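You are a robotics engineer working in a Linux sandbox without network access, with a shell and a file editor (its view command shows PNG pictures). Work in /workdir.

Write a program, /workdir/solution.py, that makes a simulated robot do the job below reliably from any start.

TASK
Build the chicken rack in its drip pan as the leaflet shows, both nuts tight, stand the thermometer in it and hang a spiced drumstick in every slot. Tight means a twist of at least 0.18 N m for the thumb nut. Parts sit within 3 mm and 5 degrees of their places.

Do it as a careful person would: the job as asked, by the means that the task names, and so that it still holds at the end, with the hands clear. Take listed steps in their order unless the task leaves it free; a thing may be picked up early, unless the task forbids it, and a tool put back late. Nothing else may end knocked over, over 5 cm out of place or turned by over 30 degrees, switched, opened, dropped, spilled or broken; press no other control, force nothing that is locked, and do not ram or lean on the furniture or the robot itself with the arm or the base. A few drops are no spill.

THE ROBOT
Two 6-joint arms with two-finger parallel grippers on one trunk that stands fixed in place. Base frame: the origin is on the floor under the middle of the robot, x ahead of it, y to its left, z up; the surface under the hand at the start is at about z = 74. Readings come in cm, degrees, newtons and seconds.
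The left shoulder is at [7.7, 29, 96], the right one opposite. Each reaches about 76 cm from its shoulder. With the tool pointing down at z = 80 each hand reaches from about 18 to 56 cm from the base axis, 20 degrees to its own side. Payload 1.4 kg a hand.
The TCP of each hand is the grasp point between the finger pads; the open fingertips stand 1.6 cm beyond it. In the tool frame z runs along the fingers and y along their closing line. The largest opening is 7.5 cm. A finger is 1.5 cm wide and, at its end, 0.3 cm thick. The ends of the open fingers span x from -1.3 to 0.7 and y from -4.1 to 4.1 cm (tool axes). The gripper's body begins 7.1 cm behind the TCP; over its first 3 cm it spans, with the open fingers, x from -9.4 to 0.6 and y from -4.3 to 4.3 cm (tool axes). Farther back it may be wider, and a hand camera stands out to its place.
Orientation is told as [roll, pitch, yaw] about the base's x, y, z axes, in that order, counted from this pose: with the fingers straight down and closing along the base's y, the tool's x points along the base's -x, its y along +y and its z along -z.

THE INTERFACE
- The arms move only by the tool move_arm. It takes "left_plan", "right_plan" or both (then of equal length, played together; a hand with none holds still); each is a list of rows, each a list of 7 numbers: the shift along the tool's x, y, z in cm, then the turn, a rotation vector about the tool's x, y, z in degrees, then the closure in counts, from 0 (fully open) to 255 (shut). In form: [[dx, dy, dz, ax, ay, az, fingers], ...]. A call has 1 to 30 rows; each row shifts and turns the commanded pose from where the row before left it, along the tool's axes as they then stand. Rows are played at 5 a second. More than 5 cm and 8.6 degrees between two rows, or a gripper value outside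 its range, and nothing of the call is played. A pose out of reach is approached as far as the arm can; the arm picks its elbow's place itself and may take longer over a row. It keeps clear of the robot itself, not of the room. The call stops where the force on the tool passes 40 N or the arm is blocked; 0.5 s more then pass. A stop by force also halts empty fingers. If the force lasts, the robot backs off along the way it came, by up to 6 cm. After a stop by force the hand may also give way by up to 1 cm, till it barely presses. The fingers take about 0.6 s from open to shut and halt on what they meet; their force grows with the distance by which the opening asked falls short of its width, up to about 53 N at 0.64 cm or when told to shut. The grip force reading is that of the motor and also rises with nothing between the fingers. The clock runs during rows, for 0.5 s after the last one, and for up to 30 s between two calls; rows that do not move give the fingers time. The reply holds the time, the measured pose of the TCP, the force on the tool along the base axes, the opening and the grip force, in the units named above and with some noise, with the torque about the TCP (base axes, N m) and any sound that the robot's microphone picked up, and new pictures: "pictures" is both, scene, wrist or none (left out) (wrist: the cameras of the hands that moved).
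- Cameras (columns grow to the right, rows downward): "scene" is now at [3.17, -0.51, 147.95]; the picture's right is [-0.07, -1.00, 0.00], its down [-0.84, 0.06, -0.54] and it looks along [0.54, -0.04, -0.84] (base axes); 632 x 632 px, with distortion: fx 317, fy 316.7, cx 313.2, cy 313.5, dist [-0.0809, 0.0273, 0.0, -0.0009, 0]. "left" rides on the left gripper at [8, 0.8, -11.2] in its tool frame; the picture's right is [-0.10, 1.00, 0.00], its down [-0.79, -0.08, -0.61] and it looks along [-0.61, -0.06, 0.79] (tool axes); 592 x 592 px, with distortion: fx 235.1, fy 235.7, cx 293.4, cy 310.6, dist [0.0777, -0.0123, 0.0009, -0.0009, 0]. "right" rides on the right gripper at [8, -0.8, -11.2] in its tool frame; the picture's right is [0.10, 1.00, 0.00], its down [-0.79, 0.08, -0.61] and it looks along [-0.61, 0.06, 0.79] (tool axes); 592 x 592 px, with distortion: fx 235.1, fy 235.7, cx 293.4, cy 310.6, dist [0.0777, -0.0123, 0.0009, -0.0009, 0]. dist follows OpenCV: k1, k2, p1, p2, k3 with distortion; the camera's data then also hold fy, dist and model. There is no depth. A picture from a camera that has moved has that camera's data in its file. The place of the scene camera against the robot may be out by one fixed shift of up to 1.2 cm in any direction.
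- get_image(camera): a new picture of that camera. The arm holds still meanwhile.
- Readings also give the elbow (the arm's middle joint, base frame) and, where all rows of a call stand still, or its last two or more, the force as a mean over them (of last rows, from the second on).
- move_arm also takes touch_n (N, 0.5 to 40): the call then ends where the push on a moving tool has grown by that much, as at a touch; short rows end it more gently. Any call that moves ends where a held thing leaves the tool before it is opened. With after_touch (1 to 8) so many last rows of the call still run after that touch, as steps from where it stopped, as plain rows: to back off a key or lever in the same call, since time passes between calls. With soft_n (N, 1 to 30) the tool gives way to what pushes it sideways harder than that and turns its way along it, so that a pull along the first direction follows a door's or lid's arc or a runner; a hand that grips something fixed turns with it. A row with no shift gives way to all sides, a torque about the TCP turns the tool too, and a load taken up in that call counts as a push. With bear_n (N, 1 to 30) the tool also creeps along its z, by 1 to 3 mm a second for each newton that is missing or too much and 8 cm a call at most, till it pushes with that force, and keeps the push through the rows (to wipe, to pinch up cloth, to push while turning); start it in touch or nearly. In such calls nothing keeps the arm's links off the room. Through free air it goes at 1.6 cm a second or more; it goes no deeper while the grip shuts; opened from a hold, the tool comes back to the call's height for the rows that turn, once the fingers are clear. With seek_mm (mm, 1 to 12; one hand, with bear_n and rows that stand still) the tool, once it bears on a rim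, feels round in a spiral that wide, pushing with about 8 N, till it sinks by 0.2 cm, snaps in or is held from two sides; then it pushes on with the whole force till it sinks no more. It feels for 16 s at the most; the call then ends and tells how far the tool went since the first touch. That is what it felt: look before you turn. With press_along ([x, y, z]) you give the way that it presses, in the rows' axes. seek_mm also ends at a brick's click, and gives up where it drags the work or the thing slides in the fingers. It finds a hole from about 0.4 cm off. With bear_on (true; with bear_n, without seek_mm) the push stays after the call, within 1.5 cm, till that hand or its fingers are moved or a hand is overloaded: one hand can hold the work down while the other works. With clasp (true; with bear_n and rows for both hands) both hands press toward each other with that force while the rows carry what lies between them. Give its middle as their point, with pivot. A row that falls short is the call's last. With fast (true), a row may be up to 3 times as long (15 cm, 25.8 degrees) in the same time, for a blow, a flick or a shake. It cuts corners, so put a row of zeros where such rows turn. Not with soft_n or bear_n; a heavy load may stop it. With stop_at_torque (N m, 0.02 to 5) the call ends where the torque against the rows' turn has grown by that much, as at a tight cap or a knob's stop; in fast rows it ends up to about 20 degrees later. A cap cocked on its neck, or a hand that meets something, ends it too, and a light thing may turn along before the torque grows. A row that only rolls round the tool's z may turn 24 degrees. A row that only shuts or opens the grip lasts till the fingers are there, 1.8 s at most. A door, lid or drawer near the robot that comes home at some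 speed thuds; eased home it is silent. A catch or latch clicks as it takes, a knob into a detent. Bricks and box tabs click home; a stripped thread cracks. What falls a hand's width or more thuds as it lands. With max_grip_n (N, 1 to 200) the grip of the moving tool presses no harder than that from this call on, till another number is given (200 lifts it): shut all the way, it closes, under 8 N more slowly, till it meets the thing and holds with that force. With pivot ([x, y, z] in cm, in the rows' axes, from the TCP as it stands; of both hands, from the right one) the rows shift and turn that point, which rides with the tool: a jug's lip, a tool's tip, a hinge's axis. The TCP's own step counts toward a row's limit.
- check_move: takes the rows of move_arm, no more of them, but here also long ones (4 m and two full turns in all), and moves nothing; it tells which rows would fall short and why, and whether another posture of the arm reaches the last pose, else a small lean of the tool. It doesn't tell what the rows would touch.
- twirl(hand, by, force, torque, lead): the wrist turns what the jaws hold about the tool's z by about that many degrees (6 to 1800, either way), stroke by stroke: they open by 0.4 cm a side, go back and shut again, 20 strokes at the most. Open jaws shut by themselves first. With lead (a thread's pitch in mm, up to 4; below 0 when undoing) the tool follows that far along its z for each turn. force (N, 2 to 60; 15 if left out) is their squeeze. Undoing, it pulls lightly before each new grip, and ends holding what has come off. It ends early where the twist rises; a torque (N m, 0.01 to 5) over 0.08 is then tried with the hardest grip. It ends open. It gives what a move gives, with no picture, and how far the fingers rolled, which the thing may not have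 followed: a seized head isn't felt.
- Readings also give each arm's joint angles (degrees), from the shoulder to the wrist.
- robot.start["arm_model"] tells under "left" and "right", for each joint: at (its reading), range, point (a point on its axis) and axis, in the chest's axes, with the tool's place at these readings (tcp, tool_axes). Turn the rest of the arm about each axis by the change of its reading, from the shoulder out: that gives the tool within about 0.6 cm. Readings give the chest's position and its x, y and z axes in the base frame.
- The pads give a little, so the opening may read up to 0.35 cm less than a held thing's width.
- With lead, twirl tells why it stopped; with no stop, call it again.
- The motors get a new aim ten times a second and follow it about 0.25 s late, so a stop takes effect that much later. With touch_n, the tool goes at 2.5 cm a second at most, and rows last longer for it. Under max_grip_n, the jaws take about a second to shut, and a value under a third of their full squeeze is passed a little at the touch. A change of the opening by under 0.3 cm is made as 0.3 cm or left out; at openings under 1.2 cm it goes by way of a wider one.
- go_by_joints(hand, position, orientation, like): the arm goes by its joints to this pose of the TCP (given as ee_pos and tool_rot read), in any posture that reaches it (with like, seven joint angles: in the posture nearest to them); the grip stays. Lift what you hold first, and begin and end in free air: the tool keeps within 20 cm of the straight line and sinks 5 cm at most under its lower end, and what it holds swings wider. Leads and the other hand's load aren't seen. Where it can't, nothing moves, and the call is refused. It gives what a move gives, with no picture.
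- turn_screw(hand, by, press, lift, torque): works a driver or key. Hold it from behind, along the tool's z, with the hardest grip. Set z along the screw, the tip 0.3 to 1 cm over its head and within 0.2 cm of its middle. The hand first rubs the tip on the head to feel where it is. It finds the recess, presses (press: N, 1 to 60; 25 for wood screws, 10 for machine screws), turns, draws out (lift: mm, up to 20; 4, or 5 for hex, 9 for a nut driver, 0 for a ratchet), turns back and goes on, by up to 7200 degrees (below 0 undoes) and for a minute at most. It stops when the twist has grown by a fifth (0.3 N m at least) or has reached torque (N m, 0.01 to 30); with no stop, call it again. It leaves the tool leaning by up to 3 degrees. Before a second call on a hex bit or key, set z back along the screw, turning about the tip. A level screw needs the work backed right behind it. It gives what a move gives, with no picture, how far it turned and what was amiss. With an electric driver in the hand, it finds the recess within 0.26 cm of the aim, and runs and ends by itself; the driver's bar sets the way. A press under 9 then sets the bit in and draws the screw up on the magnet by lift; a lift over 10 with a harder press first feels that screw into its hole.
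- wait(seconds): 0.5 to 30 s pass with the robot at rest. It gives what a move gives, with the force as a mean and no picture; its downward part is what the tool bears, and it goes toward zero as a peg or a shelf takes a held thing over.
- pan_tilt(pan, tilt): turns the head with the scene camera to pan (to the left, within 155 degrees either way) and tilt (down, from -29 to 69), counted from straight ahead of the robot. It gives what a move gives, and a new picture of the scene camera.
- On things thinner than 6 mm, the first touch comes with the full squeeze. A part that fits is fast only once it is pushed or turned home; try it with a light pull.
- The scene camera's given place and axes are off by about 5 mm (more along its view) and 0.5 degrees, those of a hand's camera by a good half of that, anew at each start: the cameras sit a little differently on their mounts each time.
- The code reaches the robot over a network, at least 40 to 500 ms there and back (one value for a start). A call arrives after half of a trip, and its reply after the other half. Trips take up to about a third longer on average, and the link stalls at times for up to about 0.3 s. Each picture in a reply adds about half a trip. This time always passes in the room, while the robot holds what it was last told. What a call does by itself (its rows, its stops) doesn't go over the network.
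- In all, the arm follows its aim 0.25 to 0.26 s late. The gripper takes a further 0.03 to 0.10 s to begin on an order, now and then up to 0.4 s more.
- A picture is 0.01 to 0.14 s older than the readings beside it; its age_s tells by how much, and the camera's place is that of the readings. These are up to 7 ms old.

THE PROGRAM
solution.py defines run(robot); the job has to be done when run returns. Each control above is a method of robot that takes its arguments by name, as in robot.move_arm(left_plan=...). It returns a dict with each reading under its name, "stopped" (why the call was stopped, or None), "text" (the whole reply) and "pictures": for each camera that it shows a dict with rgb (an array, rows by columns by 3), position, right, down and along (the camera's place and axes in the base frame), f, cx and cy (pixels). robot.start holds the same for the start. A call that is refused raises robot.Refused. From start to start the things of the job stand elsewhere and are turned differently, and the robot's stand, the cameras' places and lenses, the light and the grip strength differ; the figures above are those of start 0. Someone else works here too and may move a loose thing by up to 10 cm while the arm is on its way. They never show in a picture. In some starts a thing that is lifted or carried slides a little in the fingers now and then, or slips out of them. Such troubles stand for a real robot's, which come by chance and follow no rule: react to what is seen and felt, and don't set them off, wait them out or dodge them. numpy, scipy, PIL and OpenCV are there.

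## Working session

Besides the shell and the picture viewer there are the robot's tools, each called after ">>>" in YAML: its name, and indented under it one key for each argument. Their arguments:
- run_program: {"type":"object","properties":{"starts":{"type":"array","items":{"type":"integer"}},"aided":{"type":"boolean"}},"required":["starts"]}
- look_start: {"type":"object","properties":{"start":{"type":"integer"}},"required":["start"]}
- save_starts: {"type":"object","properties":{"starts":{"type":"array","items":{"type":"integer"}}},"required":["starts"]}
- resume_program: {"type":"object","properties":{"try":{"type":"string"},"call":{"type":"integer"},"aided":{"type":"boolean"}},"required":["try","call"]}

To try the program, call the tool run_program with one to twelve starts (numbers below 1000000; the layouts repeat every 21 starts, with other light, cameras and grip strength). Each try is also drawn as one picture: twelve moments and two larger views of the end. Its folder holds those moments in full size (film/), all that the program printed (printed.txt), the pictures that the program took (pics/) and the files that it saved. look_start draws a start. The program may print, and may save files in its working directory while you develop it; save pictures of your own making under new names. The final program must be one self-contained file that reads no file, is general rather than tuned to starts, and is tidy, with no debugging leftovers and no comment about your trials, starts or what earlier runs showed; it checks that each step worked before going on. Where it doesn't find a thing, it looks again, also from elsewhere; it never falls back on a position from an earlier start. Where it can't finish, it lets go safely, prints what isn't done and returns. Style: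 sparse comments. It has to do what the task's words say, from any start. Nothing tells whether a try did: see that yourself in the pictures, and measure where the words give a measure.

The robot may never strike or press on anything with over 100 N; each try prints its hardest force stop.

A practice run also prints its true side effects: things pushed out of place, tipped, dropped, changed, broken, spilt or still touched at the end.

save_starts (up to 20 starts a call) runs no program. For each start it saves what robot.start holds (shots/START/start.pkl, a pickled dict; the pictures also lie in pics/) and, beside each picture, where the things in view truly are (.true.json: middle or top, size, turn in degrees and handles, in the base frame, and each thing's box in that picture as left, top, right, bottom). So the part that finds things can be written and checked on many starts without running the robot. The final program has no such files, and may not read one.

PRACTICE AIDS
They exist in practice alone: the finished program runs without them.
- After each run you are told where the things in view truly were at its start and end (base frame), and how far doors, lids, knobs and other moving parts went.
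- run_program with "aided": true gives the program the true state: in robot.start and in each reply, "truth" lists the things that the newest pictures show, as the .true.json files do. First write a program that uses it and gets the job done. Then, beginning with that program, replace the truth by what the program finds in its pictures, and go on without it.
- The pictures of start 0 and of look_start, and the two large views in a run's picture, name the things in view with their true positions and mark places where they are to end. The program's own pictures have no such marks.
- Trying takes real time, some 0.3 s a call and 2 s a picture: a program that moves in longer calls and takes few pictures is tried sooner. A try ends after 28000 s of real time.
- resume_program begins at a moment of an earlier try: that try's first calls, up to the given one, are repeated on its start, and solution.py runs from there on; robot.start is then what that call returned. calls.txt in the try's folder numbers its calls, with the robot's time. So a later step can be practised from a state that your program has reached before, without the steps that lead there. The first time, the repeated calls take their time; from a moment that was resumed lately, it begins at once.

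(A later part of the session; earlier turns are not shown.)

>>> run_program:
  starts: [88,107,153,141,72,186,161,114,157,75]
  aided: true

```text
start 88: the program ran to its end; ended at 926 s after 474 calls; force stops 0; side effects: none; picture: runs/048_start88/film.png
truly, at the start (base frame, cm): drip pan middle [36.1, -5.2, 75.0], turned -80.0 degrees; rack upright middle [22.7, -44.5, 82.2], turned -84.0 degrees; rack upright middle [30.7, -46.0, 82.2], turned -102.0 degrees; cross brace middle [34.9, 41.1, 74.6], turned -91.0 degrees; slotted rail middle [37.6, 29.2, 75.0], turned -87.0 degrees; oven thermometer middle [55.2, -49.7, 75.8], turned -49.0 degrees; spiced drumstick middle [20.0, 14.9, 76.5], turned 179.0 degrees; spiced drumstick middle [27.0, 14.8, 76.5], turned 179.0 degrees; spiced drumstick middle [34.0, 14.6, 76.5], turned 179.0 degrees; spiced drumstick middle [41.0, 14.5, 76.5], turned 179.0 degrees; spiced drumstick middle [48.0, 14.4, 76.5], turned 179.0 degrees; spiced drumstick middle [22.4, -25.7, 76.5], turned -2.0 degrees; spiced drumstick middle [29.4, -25.9, 76.5], turned -2.0 degrees; spiced drumstick middle [36.4, -26.2, 76.5], turned -2.0 degrees; spiced drumstick middle [43.4, -26.5, 76.5], turned -2.0 degrees; spiced drumstick middle [50.4, -26.7, 76.5], turned -2.0 degrees
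truly, at the end (base frame, cm): drip pan middle [36.2, -5.2, 75.0], turned -80.0 degrees; rack upright middle [22.9, -7.5, 82.6], turned -80.0 degrees; rack upright middle [49.4, -3.0, 82.6], turned -80.0 degrees; cross brace middle [36.3, -5.3, 76.2], turned -81.0 degrees; slotted rail middle [37.6, 29.2, 75.0], turned -87.0 degrees; oven thermometer middle [55.2, -49.7, 75.8], turned -49.0 degrees; spiced drumstick middle [20.0, 14.9, 76.5], turned 179.0 degrees; spiced drumstick middle [27.0, 14.8, 76.5], turned 179.0 degrees; spiced drumstick middle [34.0, 14.6, 76.5], turned 179.0 degrees; spiced drumstick middle [41.0, 14.5, 76.5], turned 179.0 degrees; spiced drumstick middle [48.0, 14.4, 76.5], turned 179.0 degrees; spiced drumstick middle [22.4, -25.7, 76.5], turned -2.0 degrees; spiced drumstick middle [29.4, -26.0, 76.5], turned -2.0 degrees; spiced drumstick middle [36.4, -26.2, 76.5], turned -2.0 degrees; spiced drumstick middle [43.4, -26.5, 76.5], turned -2.0 degrees; spiced drumstick middle [50.4, -26.8, 76.5], turned -2.0 degrees
ok 1 z0.0 t0; ok 1 z0.0 t0; ok 1 z0.0 t0; ok 1 z0.0 t0; open: 0

start 107: the program ran to its end; ended at 1534 s after 818 calls; force stops 0; side effects: none; picture: runs/048_start107/film.png
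truly, at the start (base frame, cm): drip pan middle [38.6, -5.4, 75.0], turned -92.0 degrees; rack upright middle [27.5, -38.2, 82.2], turned -77.0 degrees; rack upright middle [36.4, -46.1, 82.2], turned -78.0 degrees; cross brace middle [34.5, 45.5, 74.6], turned 106.0 degrees; slotted rail middle [39.2, 32.8, 75.0], turned -89.0 degrees; oven thermometer middle [44.4, -35.5, 75.8], turned 157.0 degrees; spiced drumstick middle [24.1, 17.1, 76.5], turned 178.0 degrees; spiced drumstick middle [31.1, 16.9, 76.5], turned 178.0 degrees; spiced drumstick middle [38.1, 16.7, 76.5], turned 178.0 degrees; spiced drumstick middle [45.1, 16.5, 76.5], turned 178.0 degrees; spiced drumstick middle [52.1, 16.2, 76.5], turned 178.0 degrees; spiced drumstick middle [26.5, -22.7, 76.5], turned 0.0 degrees; spiced drumstick middle [33.5, -22.7, 76.5], turned 0.0 degrees; spiced drumstick middle [40.5, -22.7, 76.5], turned 0.0 degrees; spiced drumstick middle [47.5, -22.7, 76.5], turned 0.0 degrees; spiced drumstick middle [54.5, -22.7, 76.5], turned 0.0 degrees
truly, at the end (base frame, cm): drip pan middle [38.6, -5.5, 75.0], turned -92.0 degrees; rack upright middle [25.2, -5.1, 82.6], turned -92.0 degrees; rack upright middle [52.0, -5.9, 82.6], turned -92.0 degrees; cross brace middle [38.7, -5.5, 76.2], turned 88.0 degrees; slotted rail middle [39.2, 32.8, 75.0], turned -89.0 degrees; oven thermometer middle [44.4, -35.5, 75.8], turned 157.0 degrees; spiced drumstick middle [24.1, 17.1, 76.5], turned 178.0 degrees; spiced drumstick middle [31.1, 16.9, 76.5], turned 178.0 degrees; spiced drumstick middle [38.1, 16.7, 76.5], turned 178.0 degrees; spiced drumstick middle [45.1, 16.5, 76.5], turned 178.0 degrees; spiced drumstick middle [52.1, 16.2, 76.5], turned 178.0 degrees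; spiced drumstick middle [26.5, -22.7, 76.5], turned 0.0 degrees; spiced drumstick middle [33.5, -22.7, 76.5], turned 0.0 degrees; spiced drumstick middle [40.5, -22.7, 76.5], turned 0.0 degrees; spiced drumstick middle [47.5, -22.7, 76.5], turned 0.0 degrees; spiced drumstick middle [54.5, -22.7, 76.5], turned 0.0 degrees
ok 1 z0.0 t0; ok 1 z0.0 t0; Trouble with the brace: stopped in row 6 (right hand): the held thing left the tool; the commanded pose is now the measured one.
Trouble with the brace: the brace did not go in.
Trouble with the brace: the upright has left its place.
Trouble with the far upright: the fingers missed the upright.
Trouble with the far upright: no grip on the upright leads to its place.
ok 1 z0.0 t0; ok 1 z0.0 t0; open: 0

start 153: the program ran to its end; ended at 793 s after 390 calls; force stops 0; side effects: none; picture: runs/048_start153/film.png
truly, at the start (base frame, cm): drip pan middle [43.4, -1.7, 75.0], turned -82.0 degrees; rack upright middle [33.7, -42.7, 82.2], turned -86.0 degrees; rack upright middle [41.5, -38.2, 82.2], turned -68.0 degrees; cross brace middle [50.2, 43.3, 74.6], turned 97.0 degrees; slotted rail middle [44.9, 33.7, 75.0], turned -86.0 degrees; oven thermometer middle [57.1, -52.3, 75.8], turned -41.0 degrees; spiced drumstick middle [31.2, 17.5, 76.5], turned -179.0 degrees; spiced drumstick middle [38.2, 17.6, 76.5], turned -179.0 degrees; spiced drumstick middle [45.2, 17.7, 76.5], turned -179.0 degrees; spiced drumstick middle [52.2, 17.8, 76.5], turned -179.0 degrees; spiced drumstick middle [59.2, 17.9, 76.5], turned -179.0 degrees; spiced drumstick middle [31.8, -22.0, 76.5], turned 1.0 degrees; spiced drumstick middle [38.8, -21.9, 76.5], turned 1.0 degrees; spiced drumstick middle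 [45.8, -21.7, 76.5], turned 1.0 degrees; spiced drumstick middle [52.8, -21.6, 76.5], turned 1.0 degrees; spiced drumstick middle [59.8, -21.4, 76.5], turned 1.0 degrees
truly, at the end (base frame, cm): drip pan middle [43.4, -1.7, 75.0], turned -82.0 degrees; rack upright middle [30.1, -3.5, 82.6], turned -82.0 degrees; rack upright middle [56.8, 0.0, 82.6], turned -82.0 degrees; cross brace middle [43.6, -1.8, 76.2], turned 97.0 degrees; slotted rail middle [44.9, 33.7, 75.0], turned -86.0 degrees; oven thermometer middle [57.1, -52.3, 75.8], turned -41.0 degrees; spiced drumstick middle [31.2, 17.5, 76.5], turned -179.0 degrees; spiced drumstick middle [38.2, 17.6, 76.5], turned -179.0 degrees; spiced drumstick middle [45.2, 17.7, 76.5], turned -179.0 degrees; spiced drumstick middle [52.2, 17.8, 76.5], turned -179.0 degrees; spiced drumstick middle [59.2, 17.9, 76.5], turned -179.0 degrees; spiced drumstick middle [31.8, -22.0, 76.5], turned 1.0 degrees; spiced drumstick middle [38.8, -21.9, 76.5], turned 1.0 degrees; spiced drumstick middle [45.8, -21.7, 76.5], turned 1.0 degrees; spiced drumstick middle [52.8, -21.6, 76.5], turned 1.0 degrees; spiced drumstick middle [59.8, -21.4, 76.5], turned 1.0 degrees
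ok 1 z0.0 t0; ok 1 z0.0 t0; ok 1 z0.0 t0; ok 1 z0.0 t0; open: 0

start 141: the program ran to its end; ended at 867 s after 467 calls; force stops 0; side effects: none; picture: runs/048_start141/film.png
truly, at the start (base frame, cm): drip pan middle [45.1, -3.2, 75.0], turned -90.0 degrees; rack upright middle [32.1, -45.6, 82.2], turned -89.0 degrees; rack upright middle [39.5, -39.9, 82.2], turned -89.0 degrees; cross brace middle [43.2, 41.9, 74.6], turned -86.0 degrees; slotted rail middle [56.4, 31.0, 75.0], turned -96.0 degrees; oven thermometer middle [65.3, -33.4, 75.8], turned 122.0 degrees; spiced drumstick middle [33.2, 14.8, 76.5], turned -180.0 degrees; spiced drumstick middle [40.2, 14.8, 76.5], turned -180.0 degrees; spiced drumstick middle [47.2, 14.8, 76.5], turned -180.0 degrees; spiced drumstick middle [54.2, 14.8, 76.5], turned -180.0 degrees; spiced drumstick middle [61.2, 14.8, 76.5], turned -180.0 degrees; spiced drumstick middle [29.4, -25.4, 76.5], turned 4.0 degrees; spiced drumstick middle [36.4, -24.9, 76.5], turned 4.0 degrees; spiced drumstick middle [43.4, -24.5, 76.5], turned 4.0 degrees; spiced drumstick middle [50.3, -24.0, 76.5], turned 4.0 degrees; spiced drumstick middle [57.3, -23.5, 76.5], turned 4.0 degrees
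truly, at the end (base frame, cm): drip pan middle [45.1, -3.3, 75.0], turned -91.0 degrees; rack upright middle [31.7, -3.1, 82.6], turned -91.0 degrees; rack upright middle [58.6, -3.4, 82.6], turned -91.0 degrees; cross brace middle [45.2, -3.3, 76.2], turned -91.0 degrees; slotted rail middle [56.4, 31.0, 75.0], turned -96.0 degrees; oven thermometer middle [65.3, -33.4, 75.8], turned 122.0 degrees; spiced drumstick middle [33.2, 14.8, 76.5], turned -180.0 degrees; spiced drumstick middle [40.2, 14.8, 76.5], turned -180.0 degrees; spiced drumstick middle [47.2, 14.8, 76.5], turned -180.0 degrees; spiced drumstick middle [54.2, 14.8, 76.5], turned -180.0 degrees; spiced drumstick middle [61.2, 14.8, 76.5], turned -180.0 degrees; spiced drumstick middle [29.4, -25.4, 76.5], turned 4.0 degrees; spiced drumstick middle [36.4, -25.0, 76.5], turned 4.0 degrees; spiced drumstick middle [43.4, -24.5, 76.5], turned 4.0 degrees; spiced drumstick middle [50.3, -24.0, 76.5], turned 4.0 degrees; spiced drumstick middle [57.3, -23.5, 76.5], turned 4.0 degrees
ok 1 z0.0 t0; ok 1 z0.0 t0; ok 1 z0.0 t0; ok 1 z0.0 t0; open: 0

start 72: the program ran to its end; ended at 896 s after 443 calls; force stops 0; side effects: none; picture: runs/048_start72/film.png
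truly, at the start (base frame, cm): drip pan middle [54.0, -5.2, 75.0], turned -91.0 degrees; rack upright middle [43.6, -42.5, 82.2], turned -102.0 degrees; rack upright middle [51.6, -43.8, 82.2], turned -66.0 degrees; cross brace middle [55.3, 40.6, 74.6], turned 83.0 degrees; slotted rail middle [56.1, 29.7, 75.0], turned -85.0 degrees; oven thermometer middle [76.5, -47.3, 75.8], turned 105.0 degrees; spiced drumstick middle [41.5, 14.6, 76.5], turned 180.0 degrees; spiced drumstick middle [48.5, 14.6, 76.5], turned 180.0 degrees; spiced drumstick middle [55.5, 14.6, 76.5], turned 180.0 degrees; spiced drumstick middle [62.5, 14.5, 76.5], turned 180.0 degrees; spiced drumstick middle [69.5, 14.5, 76.5], turned 180.0 degrees; spiced drumstick middle [40.3, -25.1, 76.5], turned -1.0 degrees; spiced drumstick middle [47.3, -25.3, 76.5], turned -1.0 degrees; spiced drumstick middle [54.3, -25.4, 76.5], turned -1.0 degrees; spiced drumstick middle [61.3, -25.6, 76.5], turned -1.0 degrees; spiced drumstick middle [68.3, -25.7, 76.5], turned -1.0 degrees
truly, at the end (base frame, cm): drip pan middle [46.1, -5.0, 75.0], turned -91.0 degrees; rack upright middle [59.6, -5.2, 82.6], turned -91.0 degrees; rack upright middle [32.7, -4.8, 82.6], turned -91.0 degrees; cross brace middle [46.3, -5.1, 76.2], turned 89.0 degrees; slotted rail middle [56.1, 29.7, 75.0], turned -85.0 degrees; oven thermometer middle [76.5, -47.3, 75.8], turned 105.0 degrees; spiced drumstick middle [41.5, 14.6, 76.5], turned 180.0 degrees; spiced drumstick middle [48.5, 14.6, 76.5], turned 180.0 degrees; spiced drumstick middle [55.5, 14.6, 76.5], turned 180.0 degrees; spiced drumstick middle [62.5, 14.5, 76.5], turned 180.0 degrees; spiced drumstick middle [69.5, 14.5, 76.5], turned 180.0 degrees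; spiced drumstick middle [40.3, -25.1, 76.5], turned -1.0 degrees; spiced drumstick middle [47.3, -25.3, 76.5], turned -1.0 degrees; spiced drumstick middle [54.3, -25.4, 76.5], turned -1.0 degrees; spiced drumstick middle [61.3, -25.6, 76.5], turned -1.0 degrees; spiced drumstick middle [68.3, -25.7, 76.5], turned -1.0 degrees
ok 1 z0.0 t0; ok 1 z0.0 t0; ok 1 z0.0 t0; ok 1 z0.0 t0; open: 0

start 186: the program ran to its end; ended at 833 s after 443 calls; force stops 0; side effects: none; picture: runs/048_start186/film.png
truly, at the start (base frame, cm): drip pan middle [37.3, -1.6, 75.0], turned -89.0 degrees; rack upright middle [25.3, -45.1, 82.2], turned -70.0 degrees; rack upright middle [43.4, -42.5, 82.2], turned -77.0 degrees; cross brace middle [44.3, 45.6, 74.6], turned -91.0 degrees; slotted rail middle [46.4, 34.6, 75.0], turned -93.0 degrees; oven thermometer middle [63.8, -45.3, 75.8], turned 141.0 degrees; spiced drumstick middle [24.4, 19.3, 76.5], turned 177.0 degrees; spiced drumstick middle [31.4, 19.0, 76.5], turned 177.0 degrees; spiced drumstick middle [38.4, 18.6, 76.5], turned 177.0 degrees; spiced drumstick middle [45.4, 18.3, 76.5], turned 177.0 degrees; spiced drumstick middle [52.4, 18.0, 76.5], turned 177.0 degrees; spiced drumstick middle [26.5, -26.1, 76.5], turned 1.0 degrees; spiced drumstick middle [33.5, -26.0, 76.5], turned 1.0 degrees; spiced drumstick middle [40.5, -25.9, 76.5], turned 1.0 degrees; spiced drumstick middle [47.5, -25.7, 76.5], turned 1.0 degrees; spiced drumstick middle [54.5, -25.6, 76.5], turned 1.0 degrees
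truly, at the end (base frame, cm): drip pan middle [37.3, -1.6, 75.0], turned -89.0 degrees; rack upright middle [23.9, -1.8, 82.6], turned -89.0 degrees; rack upright middle [50.7, -1.4, 82.6], turned -89.0 degrees; cross brace middle [37.3, -1.6, 76.2], turned -89.0 degrees; slotted rail middle [46.4, 34.6, 75.0], turned -93.0 degrees; oven thermometer middle [63.8, -45.3, 75.8], turned 141.0 degrees; spiced drumstick middle [24.4, 19.3, 76.5], turned 177.0 degrees; spiced drumstick middle [31.4, 19.0, 76.5], turned 177.0 degrees; spiced drumstick middle [38.4, 18.6, 76.5], turned 177.0 degrees; spiced drumstick middle [45.4, 18.3, 76.5], turned 177.0 degrees; spiced drumstick middle [52.4, 18.0, 76.5], turned 177.0 degrees; spiced drumstick middle [26.5, -26.1, 76.5], turned 1.0 degrees; spiced drumstick middle [33.5, -26.0, 76.5], turned 1.0 degrees; spiced drumstick middle [40.5, -25.9, 76.5], turned 1.0 degrees; spiced drumstick middle [47.5, -25.7, 76.5], turned 1.0 degrees; spiced drumstick middle [54.5, -25.6, 76.5], turned 1.0 degrees
ok 1 z0.0 t0; ok 1 z0.0 t0; ok 1 z0.0 t0; ok 1 z0.0 t0; open: 0

start 161: the program ran to its end; ended at 1797 s after 745 calls; force stops 0; side effects: none; picture: runs/048_start161/film.png
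truly, at the start (base frame, cm): drip pan middle [42.6, -1.2, 75.0], turned -90.0 degrees; rack upright middle [26.2, -37.5, 82.2], turned -87.0 degrees; rack upright middle [33.8, -37.6, 82.2], turned -103.0 degrees; cross brace middle [37.4, 45.7, 74.6], turned 87.0 degrees; slotted rail middle [38.0, 34.2, 75.0], turned -103.0 degrees; oven thermometer middle [56.3, -34.0, 75.8], turned 77.0 degrees; spiced drumstick middle [26.6, 17.3, 76.5], turned 180.0 degrees; spiced drumstick middle [33.6, 17.3, 76.5], turned 180.0 degrees; spiced drumstick middle [40.6, 17.3, 76.5], turned 180.0 degrees; spiced drumstick middle [47.6, 17.2, 76.5], turned 180.0 degrees; spiced drumstick middle [54.6, 17.2, 76.5], turned 180.0 degrees; spiced drumstick middle [27.8, -23.3, 76.5], turned 5.0 degrees; spiced drumstick middle [34.7, -22.7, 76.5], turned 5.0 degrees; spiced drumstick middle [41.7, -22.1, 76.5], turned 5.0 degrees; spiced drumstick middle [48.7, -21.4, 76.5], turned 5.0 degrees; spiced drumstick middle [55.7, -20.8, 76.5], turned 5.0 degrees
truly, at the end (base frame, cm): drip pan middle [42.6, -1.0, 75.0], turned -90.0 degrees; rack upright middle [56.1, -0.9, 82.6], turned -90.0 degrees; rack upright middle [29.2, -1.0, 82.6], turned 90.0 degrees; cross brace middle [38.0, -34.2, 74.6], turned 11.0 degrees; slotted rail middle [38.0, 34.2, 75.0], turned -103.0 degrees; oven thermometer middle [56.3, -34.0, 75.8], turned 77.0 degrees; spiced drumstick middle [26.6, 17.3, 76.5], turned 180.0 degrees; spiced drumstick middle [33.6, 17.3, 76.5], turned 180.0 degrees; spiced drumstick middle [40.6, 17.3, 76.5], turned 180.0 degrees; spiced drumstick middle [47.6, 17.2, 76.5], turned 180.0 degrees; spiced drumstick middle [54.6, 17.2, 76.5], turned 180.0 degrees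; spiced drumstick middle [27.8, -23.3, 76.5], turned 5.0 degrees; spiced drumstick middle [34.7, -22.7, 76.5], turned 5.0 degrees; spiced drumstick middle [41.7, -22.1, 76.5], turned 5.0 degrees; spiced drumstick middle [48.7, -21.4, 76.5], turned 5.0 degrees; spiced drumstick middle [55.7, -20.8, 76.5], turned 5.0 degrees
ok 1 z0.0 t0; ok 1 z0.0 t0; Trouble with the brace: stopped in row 4 (left hand): the held thing left the tool; the commanded pose is now the measured one.
Trouble with the brace: there is no grip on the brace.
Trouble with the brace: the fingers missed the brace.
Trouble with the brace: there is no grip on the brace.
Trouble with the brace: there is no grip on the brace.
Trouble with the brace: the brace did not go in.
Trouble with the brace: the upright has left its place.
Trouble with the near upright: the upright is not where it was.
open: 1

start 114: the program ran to its end; ended at 891 s after 433 calls; force stops 0; side effects: none; picture: runs/048_start114/film.png
truly, at the start (base frame, cm): drip pan middle [54.0, -5.2, 75.0], turned -91.0 degrees; rack upright middle [43.6, -42.5, 82.2], turned -102.0 degrees; rack upright middle [51.6, -43.8, 82.2], turned -66.0 degrees; cross brace middle [55.3, 40.6, 74.6], turned 83.0 degrees; slotted rail middle [56.1, 29.7, 75.0], turned -85.0 degrees; oven thermometer middle [76.5, -47.3, 75.8], turned 105.0 degrees; spiced drumstick middle [41.5, 14.6, 76.5], turned 180.0 degrees; spiced drumstick middle [48.5, 14.6, 76.5], turned 180.0 degrees; spiced drumstick middle [55.5, 14.6, 76.5], turned 180.0 degrees; spiced drumstick middle [62.5, 14.5, 76.5], turned 180.0 degrees; spiced drumstick middle [69.5, 14.5, 76.5], turned 180.0 degrees; spiced drumstick middle [40.3, -25.1,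 76.5], turned -1.0 degrees; spiced drumstick middle [47.3, -25.3, 76.5], turned -1.0 degrees; spiced drumstick middle [54.3, -25.4, 76.5], turned -1.0 degrees; spiced drumstick middle [61.3, -25.6, 76.5], turned -1.0 degrees; spiced drumstick middle [68.3, -25.7, 76.5], turned -1.0 degrees
truly, at the end (base frame, cm): drip pan middle [46.2, -5.0, 75.0], turned -91.0 degrees; rack upright middle [59.6, -5.1, 82.6], turned -91.0 degrees; rack upright middle [32.7, -4.8, 82.6], turned -91.0 degrees; cross brace middle [46.3, -5.0, 76.2], turned 89.0 degrees; slotted rail middle [56.1, 29.7, 75.0], turned -85.0 degrees; oven thermometer middle [76.5, -47.3, 75.8], turned 105.0 degrees; spiced drumstick middle [41.5, 14.6, 76.5], turned 180.0 degrees; spiced drumstick middle [48.5, 14.6, 76.5], turned 180.0 degrees; spiced drumstick middle [55.5, 14.6, 76.5], turned 180.0 degrees; spiced drumstick middle [62.5, 14.5, 76.5], turned 180.0 degrees; spiced drumstick middle [69.5, 14.5, 76.5], turned 180.0 degrees; spiced drumstick middle [40.3, -25.1, 76.5], turned -1.0 degrees; spiced drumstick middle [47.3, -25.3, 76.5], turned -1.0 degrees; spiced drumstick middle [54.3, -25.4, 76.5], turned -1.0 degrees; spiced drumstick middle [61.3, -25.6, 76.5], turned -1.0 degrees; spiced drumstick middle [68.3, -25.7, 76.5], turned -1.0 degrees
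ok 1 z0.0 t0; ok 1 z0.0 t0; ok 1 z0.0 t0; ok 1 z0.0 t0; open: 0

start 157: the program ran to its end; ended at 1348 s after 403 calls; force stops 0; side effects: none; picture: runs/048_start157/film.png
truly, at the start (base frame, cm): drip pan middle [56.2, -2.6, 75.0], turned -86.0 degrees; rack upright middle [43.1, -46.0, 82.2], turned -79.0 degrees; rack upright middle [57.2, -46.1, 82.2], turned -81.0 degrees; cross brace middle [51.0, 46.0, 74.6], turned -98.0 degrees; slotted rail middle [54.0, 35.0, 75.0], turned -94.0 degrees; oven thermometer middle [75.2, -35.5, 75.8], turned 24.0 degrees; spiced drumstick middle [42.1, 18.8, 76.5], turned 178.0 degrees; spiced drumstick middle [49.1, 18.6, 76.5], turned 178.0 degrees; spiced drumstick middle [56.1, 18.4, 76.5], turned 178.0 degrees; spiced drumstick middle [63.1, 18.2, 76.5], turned 178.0 degrees; spiced drumstick middle [70.1, 18.1, 76.5], turned 178.0 degrees; spiced drumstick middle [40.9, -22.0, 76.5], turned 0.0 degrees; spiced drumstick middle [47.9, -22.0, 76.5], turned 0.0 degrees; spiced drumstick middle [54.9, -22.0, 76.5], turned 0.0 degrees; spiced drumstick middle [61.9, -22.0, 76.5], turned 0.0 degrees; spiced drumstick middle [68.9, -22.0, 76.5], turned 0.0 degrees
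truly, at the end (base frame, cm): drip pan middle [46.3, -1.6, 75.0], turned -86.0 degrees; rack upright middle [67.8, -1.4, 75.9], turned -89.0 degrees; rack upright middle [64.7, 5.2, 76.2], turned 93.0 degrees; cross brace middle [51.0, 46.0, 74.6], turned -98.0 degrees; slotted rail middle [54.0, 35.0, 75.0], turned -94.0 degrees; oven thermometer middle [75.2, -35.5, 75.8], turned 24.0 degrees; spiced drumstick middle [42.1, 18.8, 76.5], turned 178.0 degrees; spiced drumstick middle [49.1, 18.6, 76.5], turned 178.0 degrees; spiced drumstick middle [56.1, 18.4, 76.5], turned 178.0 degrees; spiced drumstick middle [63.1, 18.2, 76.5], turned 178.0 degrees; spiced drumstick middle [70.1, 18.1, 76.5], turned 178.0 degrees; spiced drumstick middle [40.9, -22.0, 76.5], turned 0.0 degrees; spiced drumstick middle [47.9, -22.0, 76.5], turned 0.0 degrees; spiced drumstick middle [54.9, -22.0, 76.5], turned 0.0 degrees; spiced drumstick middle [61.9, -22.0, 76.5], turned 0.0 degrees; spiced drumstick middle [68.9, -22.0, 76.5], turned 0.0 degrees
Trouble with the near upright: stopped in row 7 (right hand): the held thing left the tool; the commanded pose is now the measured one.
Trouble with the near upright: there is no grip on the upright.
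Trouble with the near upright: there is no grip on the upright.
Trouble with the near upright: there is no grip on the upright.
Trouble with the near upright: there is no grip on the upright.
Trouble with the near upright: there is no grip on the upright.
Trouble with the near upright: there is no grip on the upright.
Trouble with the near upright: there is no grip on the upright.
Trouble with the near upright: there is no grip on the upright.
Trouble with the near upright: there is no grip on the upright.
Trouble with the near upright: there is no grip on the upright.
Trouble with the near upright: there is no grip on the upright.
Trouble with the near upright: there is no grip on the upright.
Trouble with the near upright: there is no grip on the upright.
open: 2

start 75: the program ran to its end; ended at 1210 s after 555 calls; force stops 0; side effects: none; picture: runs/048_start75/film.png
truly, at the start (base frame, cm): drip pan middle [38.7, -1.9, 75.0], turned 88.0 degrees; rack upright middle [25.0, -39.5, 82.2], turned -75.0 degrees; rack upright middle [33.5, -40.3, 82.2], turned -87.0 degrees; cross brace middle [43.5, 43.1, 74.6], turned -87.0 degrees; slotted rail middle [41.7, 33.4, 75.0], turned -97.0 degrees; oven thermometer middle [41.4, -47.4, 75.8], turned -134.0 degrees; spiced drumstick middle [28.1, 16.3, 76.5], turned -180.0 degrees; spiced drumstick middle [35.1, 16.3, 76.5], turned -180.0 degrees; spiced drumstick middle [42.1, 16.3, 76.5], turned -180.0 degrees; spiced drumstick middle [49.1, 16.3, 76.5], turned -180.0 degrees; spiced drumstick middle [56.1, 16.3, 76.5], turned -180.0 degrees; spiced drumstick middle [28.1, -22.8, 76.5], turned 3.0 degrees; spiced drumstick middle [35.1, -22.5, 76.5], turned 3.0 degrees; spiced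 drumstick middle [42.1, -22.2, 76.5], turned 3.0 degrees; spiced drumstick middle [49.1, -21.8, 76.5], turned 3.0 degrees; spiced drumstick middle [56.1, -21.5, 76.5], turned 3.0 degrees
truly, at the end (base frame, cm): drip pan middle [38.9, -3.6, 75.0], turned 83.0 degrees; rack upright middle [25.5, -2.0, 82.6], turned -97.0 degrees; rack upright middle [52.2, -5.3, 82.6], turned 83.0 degrees; cross brace middle [38.9, -3.7, 76.2], turned -97.0 degrees; slotted rail middle [41.7, 33.4, 75.0], turned -97.0 degrees; oven thermometer middle [41.4, -47.4, 75.8], turned -134.0 degrees; spiced drumstick middle [28.1, 16.3, 76.5], turned -180.0 degrees; spiced drumstick middle [35.1, 16.3, 76.5], turned -180.0 degrees; spiced drumstick middle [42.1, 16.3, 76.5], turned -180.0 degrees; spiced drumstick middle [49.1, 16.3, 76.5], turned -180.0 degrees; spiced drumstick middle [56.1, 16.3, 76.5], turned -180.0 degrees; spiced drumstick middle [28.1, -22.8, 76.5], turned 3.0 degrees; spiced drumstick middle [35.1, -22.5, 76.5], turned 3.0 degrees; spiced drumstick middle [42.1, -22.2, 76.5], turned 3.0 degrees; spiced drumstick middle [49.1, -21.8, 76.5], turned 3.0 degrees; spiced drumstick middle [56.1, -21.5, 76.5], turned 3.0 degrees
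Trouble with the brace: the brace did not go in.
ok 1 z0.0 t0; ok 1 z0.0 t0; ok 1 z0.0 t0; ok 1 z0.0 t0; open: 0
```

```bash
cd /workdir && ls && wc -l src/*
```

```text
ed.py
fin.sh
mk.sh
old
pics
runs
shots
solution.py
src
start0
v
x
   102 src/a_geom.py
   148 src/b_shape.py
   177 src/c_parts.py
   117 src/d_arm.py
   115 src/e_vision.py
   484 src/f_world.py
   189 src/g_find.py
   305 src/h_motion.py
   123 src/i_grasp.py
   189 src/j_look.py
   286 src/k_carry.py
   589 src/l_job.py
  2824 total
```

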